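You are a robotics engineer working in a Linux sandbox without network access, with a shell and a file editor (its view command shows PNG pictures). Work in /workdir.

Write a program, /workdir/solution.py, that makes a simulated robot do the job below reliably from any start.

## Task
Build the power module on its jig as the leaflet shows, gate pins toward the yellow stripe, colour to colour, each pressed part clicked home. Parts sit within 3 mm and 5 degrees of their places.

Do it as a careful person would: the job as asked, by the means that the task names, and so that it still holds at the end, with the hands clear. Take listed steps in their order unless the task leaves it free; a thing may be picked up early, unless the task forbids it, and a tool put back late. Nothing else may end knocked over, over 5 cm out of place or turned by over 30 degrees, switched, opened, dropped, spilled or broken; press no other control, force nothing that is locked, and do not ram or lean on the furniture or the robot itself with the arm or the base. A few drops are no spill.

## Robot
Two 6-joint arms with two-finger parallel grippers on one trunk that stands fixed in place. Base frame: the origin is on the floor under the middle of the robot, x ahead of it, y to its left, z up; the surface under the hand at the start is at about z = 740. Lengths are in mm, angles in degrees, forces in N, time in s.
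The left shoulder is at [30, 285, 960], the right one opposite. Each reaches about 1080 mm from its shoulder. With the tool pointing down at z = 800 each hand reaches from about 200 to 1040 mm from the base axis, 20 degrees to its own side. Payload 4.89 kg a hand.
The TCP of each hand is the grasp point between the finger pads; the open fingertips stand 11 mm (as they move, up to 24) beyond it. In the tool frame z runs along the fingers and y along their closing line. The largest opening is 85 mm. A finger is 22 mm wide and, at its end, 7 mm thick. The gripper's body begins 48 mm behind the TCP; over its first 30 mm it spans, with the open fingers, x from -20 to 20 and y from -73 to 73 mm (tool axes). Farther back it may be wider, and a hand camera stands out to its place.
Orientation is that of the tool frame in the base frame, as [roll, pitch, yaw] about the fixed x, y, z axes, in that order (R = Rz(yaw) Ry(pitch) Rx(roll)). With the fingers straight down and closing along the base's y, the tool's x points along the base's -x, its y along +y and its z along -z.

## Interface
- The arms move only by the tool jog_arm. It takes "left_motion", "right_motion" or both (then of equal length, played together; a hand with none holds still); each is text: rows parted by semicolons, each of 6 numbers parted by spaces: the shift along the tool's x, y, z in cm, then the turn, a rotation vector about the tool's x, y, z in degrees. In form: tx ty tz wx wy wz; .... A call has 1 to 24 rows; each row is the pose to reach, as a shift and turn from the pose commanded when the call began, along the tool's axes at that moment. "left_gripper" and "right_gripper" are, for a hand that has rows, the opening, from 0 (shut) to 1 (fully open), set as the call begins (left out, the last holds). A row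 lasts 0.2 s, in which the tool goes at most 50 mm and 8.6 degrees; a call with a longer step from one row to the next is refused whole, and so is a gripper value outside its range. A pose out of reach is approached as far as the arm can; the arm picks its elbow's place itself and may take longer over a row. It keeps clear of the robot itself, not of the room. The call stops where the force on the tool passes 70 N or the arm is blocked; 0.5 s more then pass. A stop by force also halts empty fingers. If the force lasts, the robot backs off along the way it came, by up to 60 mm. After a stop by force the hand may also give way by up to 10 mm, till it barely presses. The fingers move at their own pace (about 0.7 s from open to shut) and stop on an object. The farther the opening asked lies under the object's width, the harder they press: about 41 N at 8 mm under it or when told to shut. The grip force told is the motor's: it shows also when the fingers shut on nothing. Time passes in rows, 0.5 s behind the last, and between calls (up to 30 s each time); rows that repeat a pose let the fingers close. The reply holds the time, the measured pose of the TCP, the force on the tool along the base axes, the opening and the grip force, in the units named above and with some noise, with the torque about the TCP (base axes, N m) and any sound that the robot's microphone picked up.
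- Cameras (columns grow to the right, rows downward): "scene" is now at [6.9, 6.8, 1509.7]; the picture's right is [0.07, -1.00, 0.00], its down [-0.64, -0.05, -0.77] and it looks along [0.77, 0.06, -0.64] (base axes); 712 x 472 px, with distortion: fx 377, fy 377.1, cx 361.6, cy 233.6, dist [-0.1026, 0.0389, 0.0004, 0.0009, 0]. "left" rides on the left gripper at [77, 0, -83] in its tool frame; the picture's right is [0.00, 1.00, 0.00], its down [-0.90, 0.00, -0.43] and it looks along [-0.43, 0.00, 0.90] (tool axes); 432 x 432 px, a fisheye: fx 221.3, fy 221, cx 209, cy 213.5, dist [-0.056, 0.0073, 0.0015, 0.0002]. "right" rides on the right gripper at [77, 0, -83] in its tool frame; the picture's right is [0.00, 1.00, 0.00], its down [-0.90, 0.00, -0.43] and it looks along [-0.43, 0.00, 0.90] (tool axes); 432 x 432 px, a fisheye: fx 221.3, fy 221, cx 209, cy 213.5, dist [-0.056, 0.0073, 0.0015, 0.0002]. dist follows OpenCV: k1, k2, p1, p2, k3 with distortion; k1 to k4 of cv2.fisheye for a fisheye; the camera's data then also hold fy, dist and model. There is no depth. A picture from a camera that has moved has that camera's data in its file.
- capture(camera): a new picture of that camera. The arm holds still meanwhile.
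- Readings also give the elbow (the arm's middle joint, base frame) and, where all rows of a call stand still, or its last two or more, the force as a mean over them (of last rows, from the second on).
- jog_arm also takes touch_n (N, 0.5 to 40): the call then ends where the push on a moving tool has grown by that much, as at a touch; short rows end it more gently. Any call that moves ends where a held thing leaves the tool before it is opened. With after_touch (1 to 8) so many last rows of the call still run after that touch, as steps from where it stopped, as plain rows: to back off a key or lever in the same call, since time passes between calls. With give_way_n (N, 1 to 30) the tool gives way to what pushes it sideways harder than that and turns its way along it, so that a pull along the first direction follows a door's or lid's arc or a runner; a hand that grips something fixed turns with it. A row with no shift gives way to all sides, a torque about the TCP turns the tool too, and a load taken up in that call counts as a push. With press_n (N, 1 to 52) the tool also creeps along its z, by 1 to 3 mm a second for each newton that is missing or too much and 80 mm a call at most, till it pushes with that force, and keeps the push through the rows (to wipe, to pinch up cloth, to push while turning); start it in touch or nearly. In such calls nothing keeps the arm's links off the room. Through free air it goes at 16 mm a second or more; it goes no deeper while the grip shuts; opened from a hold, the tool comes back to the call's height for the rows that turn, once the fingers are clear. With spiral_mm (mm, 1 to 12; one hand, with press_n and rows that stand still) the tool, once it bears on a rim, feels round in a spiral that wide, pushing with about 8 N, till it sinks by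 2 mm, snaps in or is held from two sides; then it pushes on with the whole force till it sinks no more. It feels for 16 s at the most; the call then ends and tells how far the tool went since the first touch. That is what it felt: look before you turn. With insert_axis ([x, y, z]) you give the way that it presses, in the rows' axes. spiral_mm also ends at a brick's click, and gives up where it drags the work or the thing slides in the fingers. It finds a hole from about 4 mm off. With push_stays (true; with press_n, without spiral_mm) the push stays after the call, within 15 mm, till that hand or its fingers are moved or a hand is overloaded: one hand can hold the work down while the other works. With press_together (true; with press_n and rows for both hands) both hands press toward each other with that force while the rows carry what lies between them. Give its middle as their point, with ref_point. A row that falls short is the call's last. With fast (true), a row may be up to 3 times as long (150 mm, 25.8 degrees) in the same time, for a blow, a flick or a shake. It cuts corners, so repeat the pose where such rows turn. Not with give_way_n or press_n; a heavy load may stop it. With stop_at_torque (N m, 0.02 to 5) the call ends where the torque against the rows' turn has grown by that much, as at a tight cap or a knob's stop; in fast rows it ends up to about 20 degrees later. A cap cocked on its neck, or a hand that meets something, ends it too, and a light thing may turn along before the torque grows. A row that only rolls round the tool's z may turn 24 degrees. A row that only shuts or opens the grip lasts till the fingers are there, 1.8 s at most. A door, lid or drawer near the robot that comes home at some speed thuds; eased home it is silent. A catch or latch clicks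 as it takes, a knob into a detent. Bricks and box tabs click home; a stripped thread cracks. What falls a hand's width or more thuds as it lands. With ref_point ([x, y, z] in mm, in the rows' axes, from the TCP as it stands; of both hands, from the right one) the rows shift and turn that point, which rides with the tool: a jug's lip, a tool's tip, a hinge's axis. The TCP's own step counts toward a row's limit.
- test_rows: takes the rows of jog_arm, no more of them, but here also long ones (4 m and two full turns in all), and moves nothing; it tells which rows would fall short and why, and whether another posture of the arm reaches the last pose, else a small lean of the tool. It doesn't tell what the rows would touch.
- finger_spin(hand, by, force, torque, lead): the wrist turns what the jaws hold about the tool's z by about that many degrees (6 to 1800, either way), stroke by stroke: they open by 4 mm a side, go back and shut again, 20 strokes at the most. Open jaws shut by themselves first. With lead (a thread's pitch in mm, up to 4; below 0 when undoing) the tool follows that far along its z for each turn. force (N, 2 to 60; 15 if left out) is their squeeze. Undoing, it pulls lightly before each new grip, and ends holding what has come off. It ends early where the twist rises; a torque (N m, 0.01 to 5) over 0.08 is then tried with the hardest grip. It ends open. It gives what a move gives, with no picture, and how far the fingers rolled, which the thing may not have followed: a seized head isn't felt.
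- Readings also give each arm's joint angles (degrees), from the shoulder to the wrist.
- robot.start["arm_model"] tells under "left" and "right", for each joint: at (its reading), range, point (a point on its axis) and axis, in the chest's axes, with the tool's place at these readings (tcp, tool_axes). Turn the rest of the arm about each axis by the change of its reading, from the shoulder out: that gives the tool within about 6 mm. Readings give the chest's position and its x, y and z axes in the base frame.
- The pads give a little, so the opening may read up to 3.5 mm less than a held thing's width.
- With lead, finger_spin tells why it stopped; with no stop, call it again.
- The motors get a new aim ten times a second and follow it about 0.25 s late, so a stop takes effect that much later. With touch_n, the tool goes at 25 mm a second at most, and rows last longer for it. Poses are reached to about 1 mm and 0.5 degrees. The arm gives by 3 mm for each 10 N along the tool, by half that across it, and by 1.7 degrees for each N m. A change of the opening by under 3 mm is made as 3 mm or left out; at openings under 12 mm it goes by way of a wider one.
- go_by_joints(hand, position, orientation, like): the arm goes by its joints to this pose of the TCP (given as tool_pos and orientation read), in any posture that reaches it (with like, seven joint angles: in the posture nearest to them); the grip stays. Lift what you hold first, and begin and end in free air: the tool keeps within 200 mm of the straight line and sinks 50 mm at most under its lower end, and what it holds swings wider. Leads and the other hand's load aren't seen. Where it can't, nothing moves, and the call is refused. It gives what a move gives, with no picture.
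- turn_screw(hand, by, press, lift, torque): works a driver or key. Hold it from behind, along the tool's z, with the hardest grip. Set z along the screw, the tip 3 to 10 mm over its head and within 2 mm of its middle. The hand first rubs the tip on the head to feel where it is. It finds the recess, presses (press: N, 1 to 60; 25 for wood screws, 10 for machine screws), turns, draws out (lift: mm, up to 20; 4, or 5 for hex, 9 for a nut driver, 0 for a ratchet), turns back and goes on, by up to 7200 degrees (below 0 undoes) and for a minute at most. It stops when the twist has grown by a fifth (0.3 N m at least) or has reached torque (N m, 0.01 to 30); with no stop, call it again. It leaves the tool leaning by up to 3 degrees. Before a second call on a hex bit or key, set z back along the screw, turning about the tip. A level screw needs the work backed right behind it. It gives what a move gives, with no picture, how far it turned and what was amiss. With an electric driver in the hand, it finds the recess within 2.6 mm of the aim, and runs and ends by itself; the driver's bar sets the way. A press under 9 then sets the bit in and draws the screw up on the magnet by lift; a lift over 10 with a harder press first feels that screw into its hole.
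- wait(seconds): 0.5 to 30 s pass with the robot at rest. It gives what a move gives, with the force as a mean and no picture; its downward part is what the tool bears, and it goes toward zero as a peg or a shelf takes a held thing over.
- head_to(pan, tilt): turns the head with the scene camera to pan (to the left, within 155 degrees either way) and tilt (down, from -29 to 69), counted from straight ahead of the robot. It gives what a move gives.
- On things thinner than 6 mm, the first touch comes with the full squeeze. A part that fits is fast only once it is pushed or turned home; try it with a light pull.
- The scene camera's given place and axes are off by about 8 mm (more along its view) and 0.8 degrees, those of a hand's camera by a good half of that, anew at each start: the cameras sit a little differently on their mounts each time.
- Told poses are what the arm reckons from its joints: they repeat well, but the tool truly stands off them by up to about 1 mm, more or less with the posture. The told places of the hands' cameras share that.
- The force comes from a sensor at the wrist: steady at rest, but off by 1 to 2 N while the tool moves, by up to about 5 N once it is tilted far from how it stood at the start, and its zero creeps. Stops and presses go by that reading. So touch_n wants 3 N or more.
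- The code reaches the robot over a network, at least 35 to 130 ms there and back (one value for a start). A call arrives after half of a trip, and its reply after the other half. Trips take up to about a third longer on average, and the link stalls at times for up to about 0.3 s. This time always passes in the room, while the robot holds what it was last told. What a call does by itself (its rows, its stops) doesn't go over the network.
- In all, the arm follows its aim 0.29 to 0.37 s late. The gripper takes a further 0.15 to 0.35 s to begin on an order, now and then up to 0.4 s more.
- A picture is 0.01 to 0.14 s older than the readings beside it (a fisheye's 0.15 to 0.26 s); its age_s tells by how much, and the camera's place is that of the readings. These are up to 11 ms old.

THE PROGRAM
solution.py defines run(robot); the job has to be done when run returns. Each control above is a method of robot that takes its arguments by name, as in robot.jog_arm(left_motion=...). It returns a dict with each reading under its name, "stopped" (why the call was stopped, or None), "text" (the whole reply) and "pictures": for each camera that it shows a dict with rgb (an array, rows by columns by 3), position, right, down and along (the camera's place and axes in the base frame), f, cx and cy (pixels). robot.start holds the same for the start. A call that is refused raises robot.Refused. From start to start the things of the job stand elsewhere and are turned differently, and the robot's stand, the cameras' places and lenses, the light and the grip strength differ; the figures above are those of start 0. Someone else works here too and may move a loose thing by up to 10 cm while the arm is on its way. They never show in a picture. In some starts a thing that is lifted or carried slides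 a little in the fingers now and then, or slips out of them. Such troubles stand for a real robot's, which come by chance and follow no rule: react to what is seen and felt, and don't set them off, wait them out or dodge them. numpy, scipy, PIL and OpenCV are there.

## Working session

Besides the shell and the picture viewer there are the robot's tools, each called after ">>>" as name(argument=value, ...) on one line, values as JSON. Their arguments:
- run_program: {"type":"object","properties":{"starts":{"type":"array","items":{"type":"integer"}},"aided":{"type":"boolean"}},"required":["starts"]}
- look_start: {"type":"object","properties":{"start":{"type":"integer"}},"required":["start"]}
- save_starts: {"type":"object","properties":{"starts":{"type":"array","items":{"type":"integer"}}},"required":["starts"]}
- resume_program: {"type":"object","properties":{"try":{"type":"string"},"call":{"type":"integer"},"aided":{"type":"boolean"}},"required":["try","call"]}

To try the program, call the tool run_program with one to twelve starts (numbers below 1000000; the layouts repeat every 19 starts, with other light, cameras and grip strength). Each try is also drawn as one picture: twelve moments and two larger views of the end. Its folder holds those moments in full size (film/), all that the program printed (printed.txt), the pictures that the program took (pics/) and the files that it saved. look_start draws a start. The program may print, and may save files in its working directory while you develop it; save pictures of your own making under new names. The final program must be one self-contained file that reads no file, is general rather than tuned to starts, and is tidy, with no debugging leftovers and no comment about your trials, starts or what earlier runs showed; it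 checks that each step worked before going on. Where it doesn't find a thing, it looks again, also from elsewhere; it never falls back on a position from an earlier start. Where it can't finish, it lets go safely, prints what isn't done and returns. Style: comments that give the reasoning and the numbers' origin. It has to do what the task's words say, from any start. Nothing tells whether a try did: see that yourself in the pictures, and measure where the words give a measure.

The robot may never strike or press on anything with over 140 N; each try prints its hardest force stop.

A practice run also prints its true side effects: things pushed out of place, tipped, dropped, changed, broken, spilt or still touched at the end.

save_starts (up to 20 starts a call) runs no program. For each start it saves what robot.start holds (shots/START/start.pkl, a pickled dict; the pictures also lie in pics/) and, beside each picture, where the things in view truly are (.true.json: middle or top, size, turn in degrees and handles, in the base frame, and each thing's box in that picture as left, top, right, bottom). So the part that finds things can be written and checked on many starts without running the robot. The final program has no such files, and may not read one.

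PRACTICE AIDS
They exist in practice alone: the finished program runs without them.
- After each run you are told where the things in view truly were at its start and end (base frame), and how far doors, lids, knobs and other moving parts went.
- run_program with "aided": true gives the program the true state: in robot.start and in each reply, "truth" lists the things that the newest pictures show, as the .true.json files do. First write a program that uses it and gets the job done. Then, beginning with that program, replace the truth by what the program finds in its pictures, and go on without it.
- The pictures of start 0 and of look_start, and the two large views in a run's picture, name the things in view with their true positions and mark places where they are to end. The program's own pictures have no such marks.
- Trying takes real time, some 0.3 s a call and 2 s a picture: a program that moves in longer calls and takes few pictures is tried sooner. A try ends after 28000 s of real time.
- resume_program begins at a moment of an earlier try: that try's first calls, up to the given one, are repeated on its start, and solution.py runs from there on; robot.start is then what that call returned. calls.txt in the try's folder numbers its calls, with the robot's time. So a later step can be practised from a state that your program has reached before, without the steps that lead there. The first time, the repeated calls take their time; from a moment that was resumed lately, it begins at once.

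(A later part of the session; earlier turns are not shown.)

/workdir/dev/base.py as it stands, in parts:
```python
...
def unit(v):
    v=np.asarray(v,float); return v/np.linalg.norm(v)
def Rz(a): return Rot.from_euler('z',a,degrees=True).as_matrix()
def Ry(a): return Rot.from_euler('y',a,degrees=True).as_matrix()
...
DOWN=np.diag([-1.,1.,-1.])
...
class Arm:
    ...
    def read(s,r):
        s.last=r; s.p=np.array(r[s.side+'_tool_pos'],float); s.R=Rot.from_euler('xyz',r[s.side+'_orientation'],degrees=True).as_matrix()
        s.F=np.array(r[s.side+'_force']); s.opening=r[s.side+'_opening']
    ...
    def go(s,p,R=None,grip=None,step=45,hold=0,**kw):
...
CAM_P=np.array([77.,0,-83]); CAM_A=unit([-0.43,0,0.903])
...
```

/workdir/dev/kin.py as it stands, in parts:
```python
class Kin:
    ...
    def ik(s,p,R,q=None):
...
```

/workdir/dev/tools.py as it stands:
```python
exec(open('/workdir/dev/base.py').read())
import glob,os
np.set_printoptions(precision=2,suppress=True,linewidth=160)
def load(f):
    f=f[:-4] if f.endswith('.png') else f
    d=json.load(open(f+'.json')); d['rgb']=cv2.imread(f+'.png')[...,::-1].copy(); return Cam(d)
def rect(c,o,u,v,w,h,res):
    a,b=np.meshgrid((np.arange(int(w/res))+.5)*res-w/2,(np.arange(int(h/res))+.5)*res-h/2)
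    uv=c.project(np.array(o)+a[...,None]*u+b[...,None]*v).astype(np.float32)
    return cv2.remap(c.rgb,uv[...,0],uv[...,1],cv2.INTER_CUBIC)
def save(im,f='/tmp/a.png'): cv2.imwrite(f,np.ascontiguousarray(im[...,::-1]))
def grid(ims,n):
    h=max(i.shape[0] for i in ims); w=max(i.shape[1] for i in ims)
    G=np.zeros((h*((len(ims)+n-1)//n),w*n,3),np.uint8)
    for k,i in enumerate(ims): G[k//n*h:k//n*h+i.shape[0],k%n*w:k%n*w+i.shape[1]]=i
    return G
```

View /tmp/a.png

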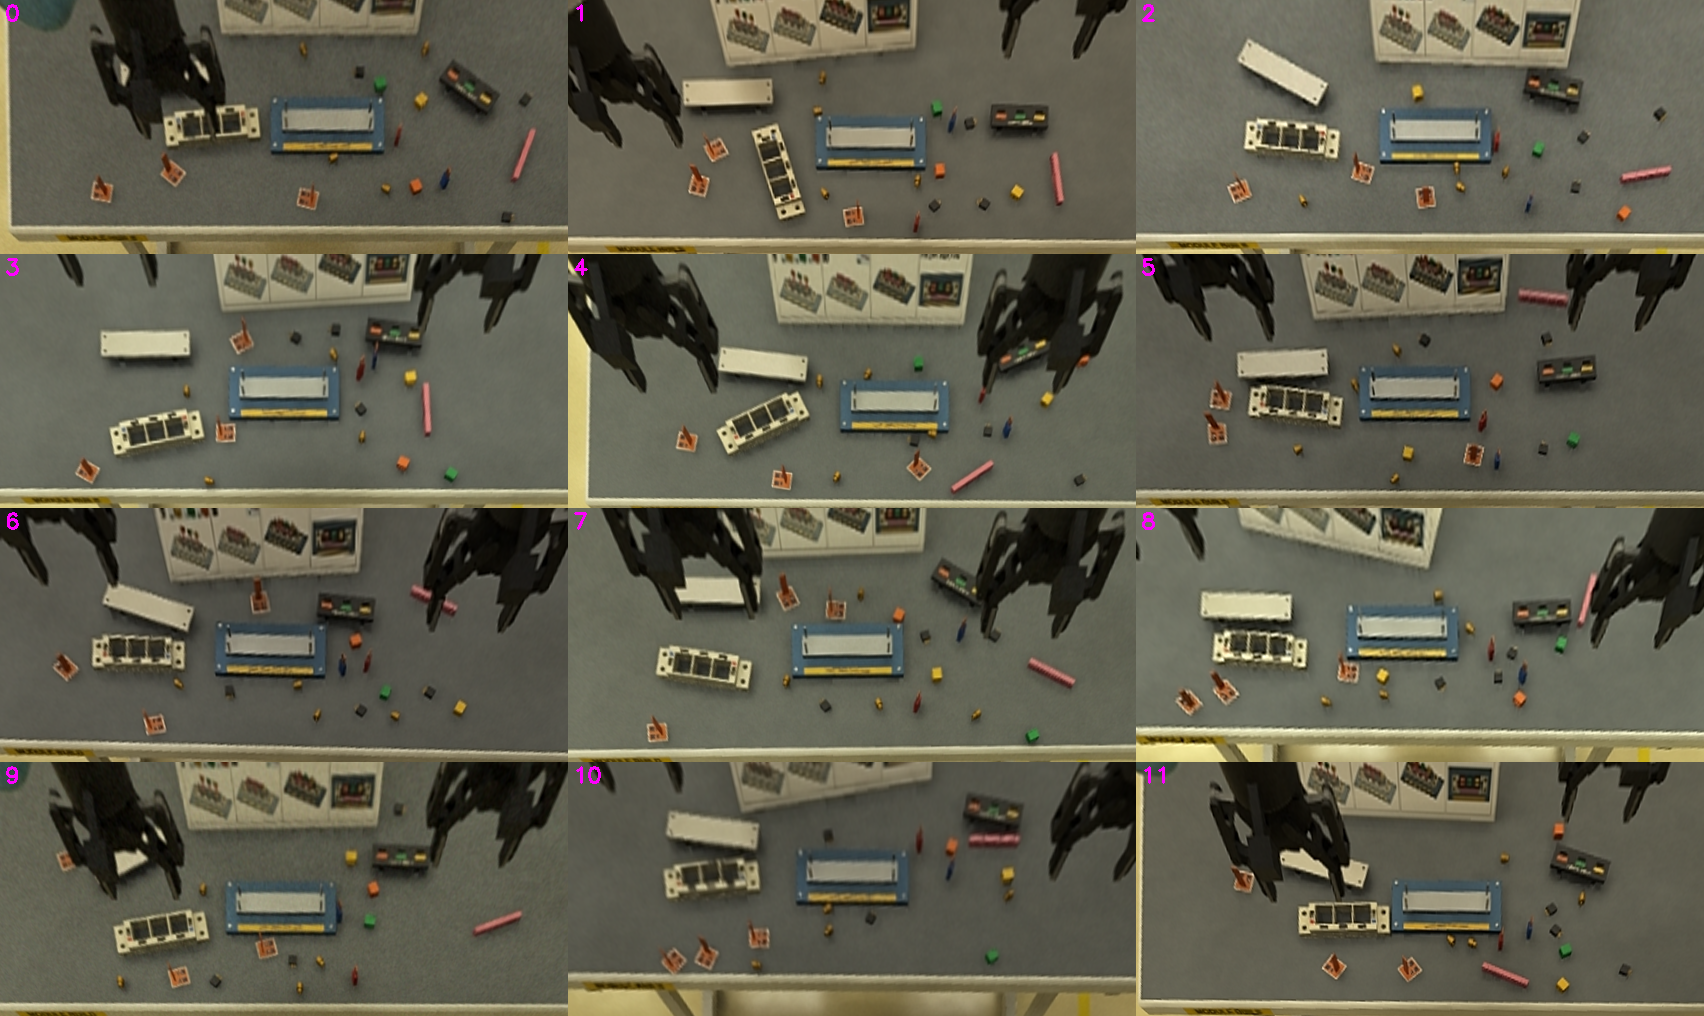

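View /workdir/runs/004_start0/film.png

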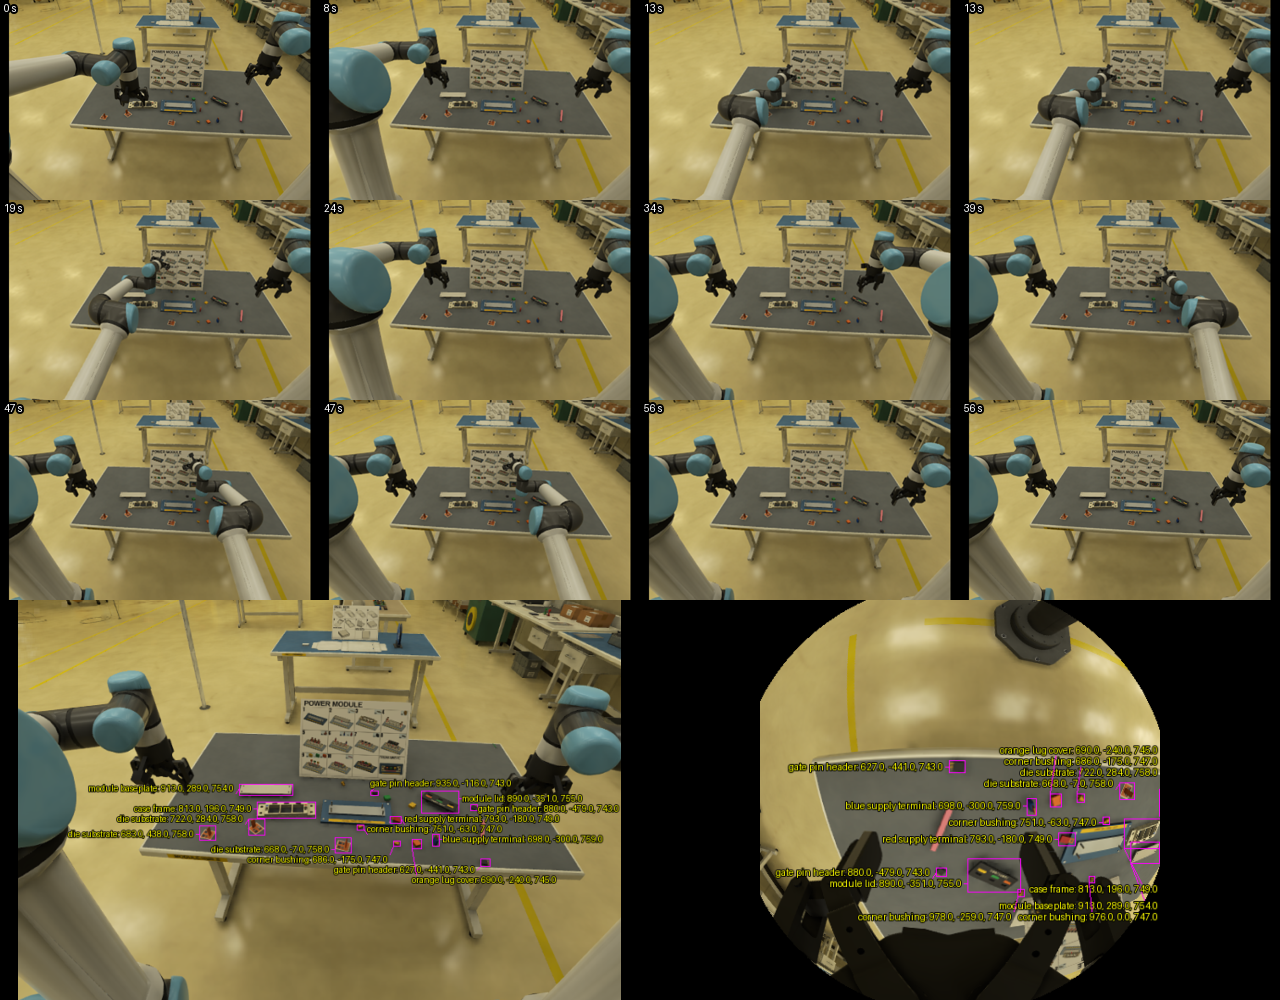

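```bash
cd /workdir; cat > dev/ex2.py <<'EOF'
def run(robot):
    L,Rr=Arm(robot,'left'),Arm(robot,'right')
    L.go([600,450,1000]); Rr.go([600,-450,1050])
    def shot(arm,name,cam,R):
        k=Kin(robot.start,arm.side)
        p=np.array(cam,float)-R@CAM_P
        q,ok=k.ik(p,R)
        if not ok: print('skip',name,p); return
        if np.linalg.norm((p-arm.cp)[:2])>60:
            arm.go([*arm.cp[:2],max(arm.cp[2],830)]); arm.go([*p[:2],max(p[2],830)],R)
        r=arm.go(p,R,hold=1)
        print(name,arm.side,p.round(1),arm.p,r['time'])
        if np.linalg.norm(arm.p-p)>5: print(r['text']); arm.cp,arm.cR=arm.p.copy(),arm.R.copy()
        robot.capture(camera=arm.side)
    T=Ry(-12)@DOWN
    for name,cam,R in [('frame_l',[813,260,880],DOWN),('frame_m',[813,197,880],DOWN),('frame_r',[813,135,880],DOWN),('frame_ob',[730,197,880],DOWN),
        ('base_l',[880,350,875],T),('base_r',[870,220,875],T),('base_ob',[800,289,875],DOWN),
        ('sub',[683,438,885],DOWN),('sub_ob',[620,438,850],DOWN),('sub_ob2',[683,370,850],Rz(80)@DOWN),('jig_l',[815,45,875],T)]:
        shot(L,name,cam,R)
    L.go(L.cp+[0,0,100]);L.go([600,450,1000],DOWN)
    for name,cam,R in [('jig_r',[840,-135,875],T),('jig_m',[800,-45,885],DOWN),('jig_ob',[740,-45,875],DOWN),
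        ('bush',[686,-175,850],DOWN),('cover',[690,-240,850],DOWN),('cover_ob',[640,-265,850],Rz(25)@DOWN),('blue',[650,-300,875],DOWN),('blue2',[698,-360,875],Rz(90)@DOWN),
        ('cover_ob2',[665,-180,850],Rz(-66)@DOWN),('cover_ob3',[715,-295,875],Rz(114)@DOWN),
        ('head',[627,-441,850],DOWN),('head_ob',[627,-390,850],Rz(-97)@DOWN),('head_ob2',[627,-490,850],Rz(83)@DOWN),
        ('bar',[750,-480,855],DOWN),('bar_ob',[770,-420,855],Rz(-110)@DOWN),('bar_ob2',[740,-540,855],Rz(70)@DOWN),
        ('lid',[870,-351,870],T),('lid_ob',[830,-310,865],Rz(-36)@DOWN)]:
        shot(Rr,name,cam,R)
    Rr.go(Rr.cp+[0,0,100]);Rr.go([600,-450,1000],DOWN)
EOF
cat dev/base.py dev/kin.py dev/ex2.py > solution.py
```

```text
(no output)
```

>>> run_program(starts=[0], aided=true)

```text
start 0: the program ran to its end; ended at 141 s after 106 calls; force stops 0; side effects: none; picture: runs/005_start0/film.png
truly, at the start (base frame, mm): module baseplate middle [913.0, 289.0, 754.0], turned -87.0 degrees; case frame middle [813.0, 197.0, 749.0], turned 96.0 degrees; die substrate middle [683.0, 438.0, 758.0], turned 170.0 degrees; die substrate middle [722.0, 284.0, 758.0], turned -38.0 degrees; die substrate middle [668.0, -7.0, 758.0], turned 166.0 degrees; corner bushing middle [751.0, -63.0, 747.0], turned -153.0 degrees; corner bushing middle [686.0, -175.0, 747.0], turned -27.0 degrees; corner bushing middle [978.0, -259.0, 747.0], turned 71.0 degrees; gate pin header middle [935.0, -116.0, 743.0], turned 177.0 degrees; gate pin header middle [627.0, -441.0, 743.0], turned -7.0 degrees; gate pin header middle [880.0, -479.0, 743.0], turned 52.0 degrees; red supply terminal middle [788.0, -199.0, 759.0], turned -103.0 degrees; blue supply terminal middle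 [698.0, -300.0, 759.0], turned -75.0 degrees; module lid middle [890.0, -351.0, 755.0], turned -126.0 degrees; orange lug cover middle [690.0, -240.0, 745.0], turned -156.0 degrees; green lug cover middle [906.0, -163.0, 745.0], turned 105.0 degrees
truly, at the end (base frame, mm): module baseplate middle [913.0, 289.0, 754.0], turned -87.0 degrees; case frame middle [813.0, 197.0, 749.0], turned 96.0 degrees; die substrate middle [683.0, 438.0, 758.0], turned 170.0 degrees; die substrate middle [722.0, 284.0, 758.0], turned -38.0 degrees; die substrate middle [668.0, -7.0, 758.0], turned 166.0 degrees; corner bushing middle [751.0, -63.0, 747.0], turned -153.0 degrees; corner bushing middle [686.0, -175.0, 747.0], turned -27.0 degrees; corner bushing middle [976.0, 0.0, 747.0], turned 111.0 degrees; corner bushing middle [978.0, -259.0, 747.0], turned 71.0 degrees; gate pin header middle [935.0, -116.0, 743.0], turned 177.0 degrees; gate pin header middle [627.0, -441.0, 743.0], turned -7.0 degrees; gate pin header middle [880.0, -479.0, 743.0], turned 52.0 degrees; red supply terminal middle [788.0, -199.0, 759.0], turned -103.0 degrees; blue supply terminal middle [689.0, -276.0, 744.0], turned 114.0 degrees; module lid middle [890.0, -351.0, 755.0], turned -126.0 degrees; orange lug cover middle [690.0, -240.0, 745.0], turned -156.0 degrees
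.8 797.3] 14.5
frame_ob left [807. 197. 797.] [807.4 196.8 796.8] 19.7
base_l left [972.6 350.  809.8] [973.1 349.7 809.8] 23.7
base_r left [962.6 220.  809.8] [962.4 219.7 809.7] 27.1
base_ob left [877. 289. 792.] [877.1 289.  791.7] 32.3
sub left [760. 438. 802.] [759.6 437.9 802. ] 37.8
sub_ob left [697. 438. 767.] [696.5 437.9 767.1] 41.4
sub_ob2 left [696.4 445.8 767. ] [696.1 445.4 767.1] 44.6
jig_l left [907.6  45.  809.8] [907.4  44.5 809.7] 50.0
jig_r right [ 932.6 -135.   809.8] [ 932.5 -134.7  810.3] 59.8
jig_m right [877. -45. 802.] [877.  -44.7 801.8] 64.9
jig_ob right [817. -45. 792.] [816.8 -44.8 792.7] 66.3
bush right [ 763. -175.  767.] [ 763.3 -174.5  767.2] 70.3
cover right [ 767. -240.  767.] [ 767.4 -239.5  767.3] 73.9
cover_ob right [ 709.8 -232.5  767. ] [ 710.2 -232.6  766.9] 75.7
blue right [ 727. -300.  792.] [ 727.  -299.4  792.4] 79.6
blue2 right [ 698. -283.  792.] [ 698.3 -282.   792. ] 83.0
cover_ob2 right [ 696.3 -250.3  767. ] [ 696.6 -249.5  767.1] 88.1
cover_ob3 right [ 683.7 -224.7  792. ] [ 689.2 -236.   782. ] 91.7
time: 91.7
left_tool_pos: [600.1, 449.7, 1000.1]
left_orientation: [-180.0, 0.1, 180.0]
left_force: [-0.7, -0.8, -0.5]
left_moment: [0.12, -0.09, -0.01]
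left_opening: 85.1
left_finger_force: 0.1
left_joint angles: [-17.5, 7.8, 0.0, 103.0, 110.8, 90.0, -17.5]
left_elbow: [116.9, 431.0, 1380.9]
right_tool_pos: [689.2, -236.0, 782.0]
right_orientation: [-179.9, -0.2, 9.1]
right_force: [0.1, 0.1, -0.1]
right_moment: [-0.03, 0.01, -0.01]
right_opening: 85.1
right_finger_force: 0.1
right_joint angles: [4.4, 37.6, 0.0, 96.5, 134.3, 89.9, 175.4]
right_elbow: [318.0, -393.1, 1297.2]
right hand out of reach, approached as far as the arm can: row 14 (row 14: joint 6 at its end (1 is at the shoulder); short by 2.0 mm and 5.0 degrees)
right joints allow a turn about the tool's z of: [0.0, -350.0]
chest position: [0.1, -0.0, 959.9]
chest axes: [[1.0, 0.0, 0.0], [0.0, 1.0, 0.0], [0.0, 0.0, 1.0]]
head pan, tilt: [4.2, 39.9]
head right [ 704. -441.  767.] [ 703.8 -441.5  766. ] 99.3
head_ob right [ 617.6 -466.4  767. ] [ 617.  -466.2  766.7] 105.2
head_ob2 right [ 636.4 -413.6  767. ] [ 636.  -413.9  766.3] 110.8
bar right [ 827. -480.  772.] [ 827.1 -480.6  771. ] 116.3
bar_ob right [ 743.7 -492.4  772. ] [ 743.9 -492.5  771.3] 122.3
bar_ob2 right [ 766.3 -467.6  772. ] [ 766.  -468.2  771.2] 127.9
lid right [ 962.6 -351.   804.8] [ 963.1 -351.7  803.1] 132.8
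lid_ob right [ 892.3 -355.3  782. ] [ 892.5 -356.1  780.8] 136.8
```

```bash
cd /workdir; grep -E "^[a-z_0-9]+ (left|right) |skip" runs/005_start0/printed.txt | cut -d' ' -f1 | tr '\n' ' '; cat > /tmp/t.py <<'EOF'
exec(open('dev/tools.py').read())
fs=sorted(f for f in glob.glob('runs/005_start0/pics/*.png') if '000_' not in f); print([os.path.basename(f) for f in fs])
X=np.array([1.,0,0]);Y=np.array([0,1.,0])
def ax(y): return Rz(y)@X,-Rz(y)@Y
ims=[rect(load(fs[i]),[813,197,758],*ax(-84),230,80,0.14) for i in (1,3)]
ims.insert(1,np.hstack([rect(load(fs[0]),np.array([813,197,758])-57.5*ax(-84)[0],*ax(-84),115,80,0.14),rect(load(fs[2]),np.array([813,197,758])+57.5*ax(-84)[0],*ax(-84),115,80,0.14)]))
save(grid(ims,1))
EOF
python3 /tmp/t.py
```

```text
frame_l frame_m frame_r frame_ob base_l base_r base_ob sub sub_ob sub_ob2 jig_l jig_r jig_m jig_ob bush cover cover_ob blue blue2 cover_ob2 cover_ob3 head head_ob head_ob2 bar bar_ob bar_ob2 lid lid_ob ['007_left.png', '011_left.png', '016_left.png', '021_left.png', '026_left.png', '030_left.png', '035_left.png', '040_left.png', '045_left.png', '047_left.png', '052_left.png', '060_right.png', '065_right.png', '067_right.png', '072_right.png', '076_right.png', '079_right.png', '083_right.png', '086_right.png', '089_right.png', '091_right.png', '096_right.png', '101_right.png', '104_right.png', '108_right.png', '113_right.png', '116_right.png', '120_right.png', '125_right.png']
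```

View /tmp/a.png

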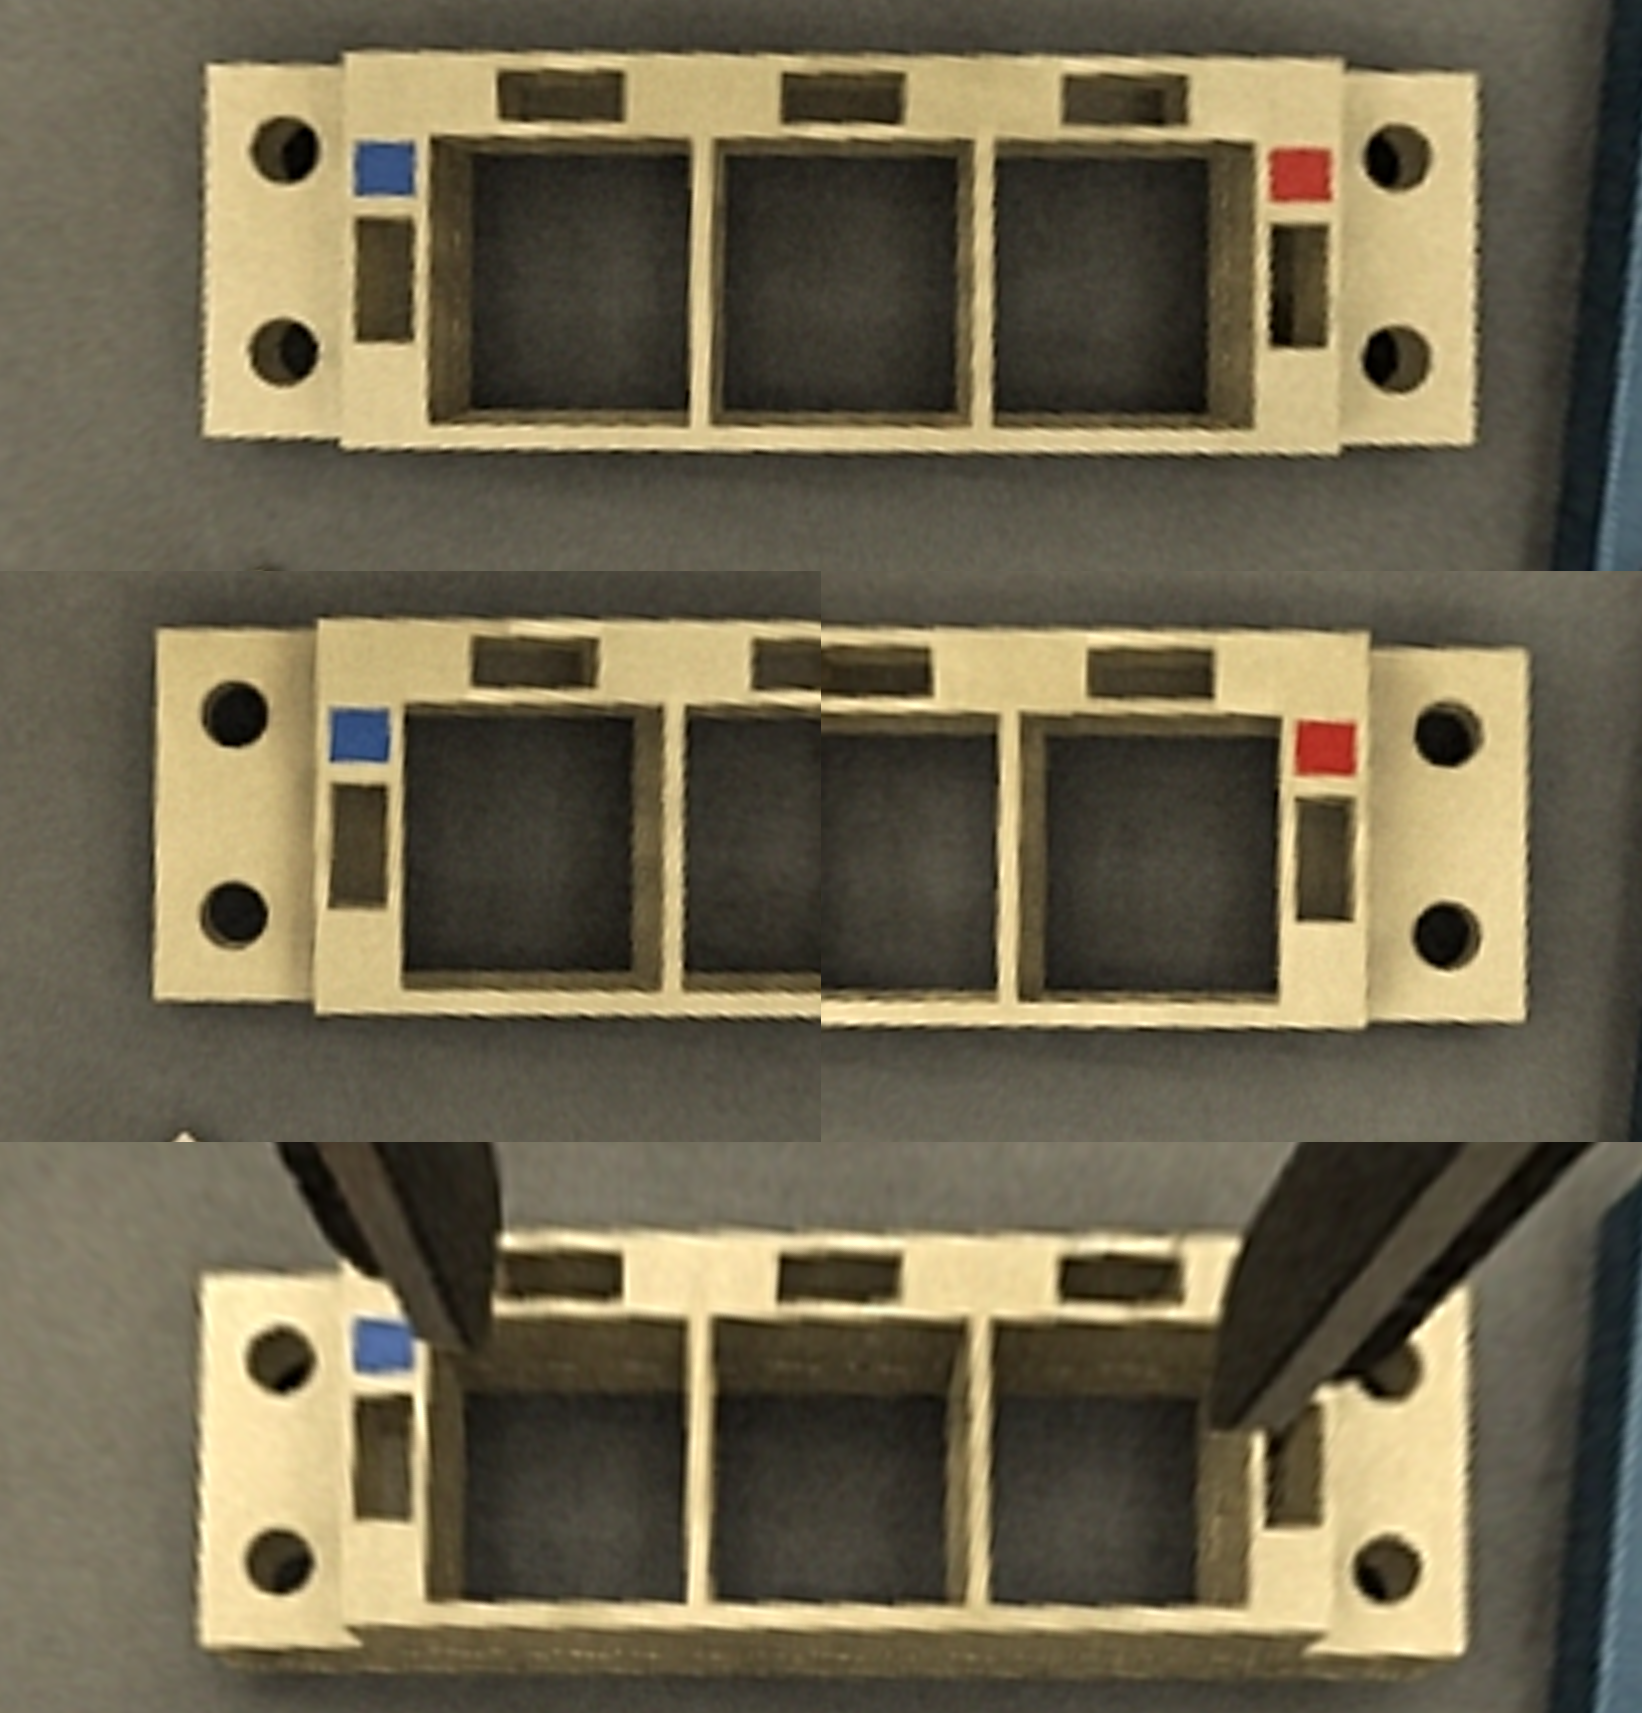

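```bash
cd /workdir; cat > /tmp/t.py <<'EOF'
exec(open('dev/tools.py').read())
fs=sorted(f for f in glob.glob('runs/005_start0/pics/*.png') if '000_' not in f)
N=dict(zip('frame_l frame_m frame_r frame_ob base_l base_r base_ob sub sub_ob sub_ob2 jig_l jig_r jig_m jig_ob bush cover cover_ob blue blue2 cover_ob2 cover_ob3 head head_ob head_ob2 bar bar_ob bar_ob2 lid lid_ob'.split(),fs))
def view(n,t,w,h,res):
    c=load(N[n]); d=unit(np.array(t)-c.pos); u=unit(np.cross(d,[0,0,1])) if abs(d[2])<.96 else -c.R[:,0]; u=unit(u-d*(u@d)); v=np.cross(d,u)
    im=rect(c,t,u,v,w,h,res); cv2.putText(im,n,(5,20),0,.7,(255,0,255),2); return im
L=[('sub',[683,438,750]),('sub_ob',[683,438,755]),('sub_ob2',[683,438,755]),('bush',[686,-175,747]),('cover_ob2',[686,-175,747]),('cover',[690,-240,745]),('cover_ob',[690,-240,745]),('cover_ob2',[690,-240,745]),('blue',[698,-300,759]),('blue2',[698,-300,759]),('cover_ob',[698,-300,759]),('head',[627,-441,743]),('head_ob',[627,-441,743]),('head_ob2',[627,-441,743]),('jig_r',[788,-199,759]),('jig_r',[906,-163,745])]
save(grid([view(n,t,64,64,0.16) for n,t in L],4))
L=[('jig_m',[850,-45,755]),('jig_ob',[850,-45,755]),('jig_l',[850,30,755]),('jig_r',[850,-120,755]),('lid',[890,-351,755]),('lid_ob',[890,-351,755]),('bar',[785,-478,745]),('bar_ob',[785,-478,745]),('bar_ob2',[785,-478,745]),('base_ob',[913,289,754])]
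save(grid([view(n,t,*((260,120,0.32) if n in('jig_m','jig_ob','base_ob') else (160,74,0.197))) for n,t in L],2),'/tmp/b.png')
EOF
python3 /tmp/t.py
```

```text
(no output)
```

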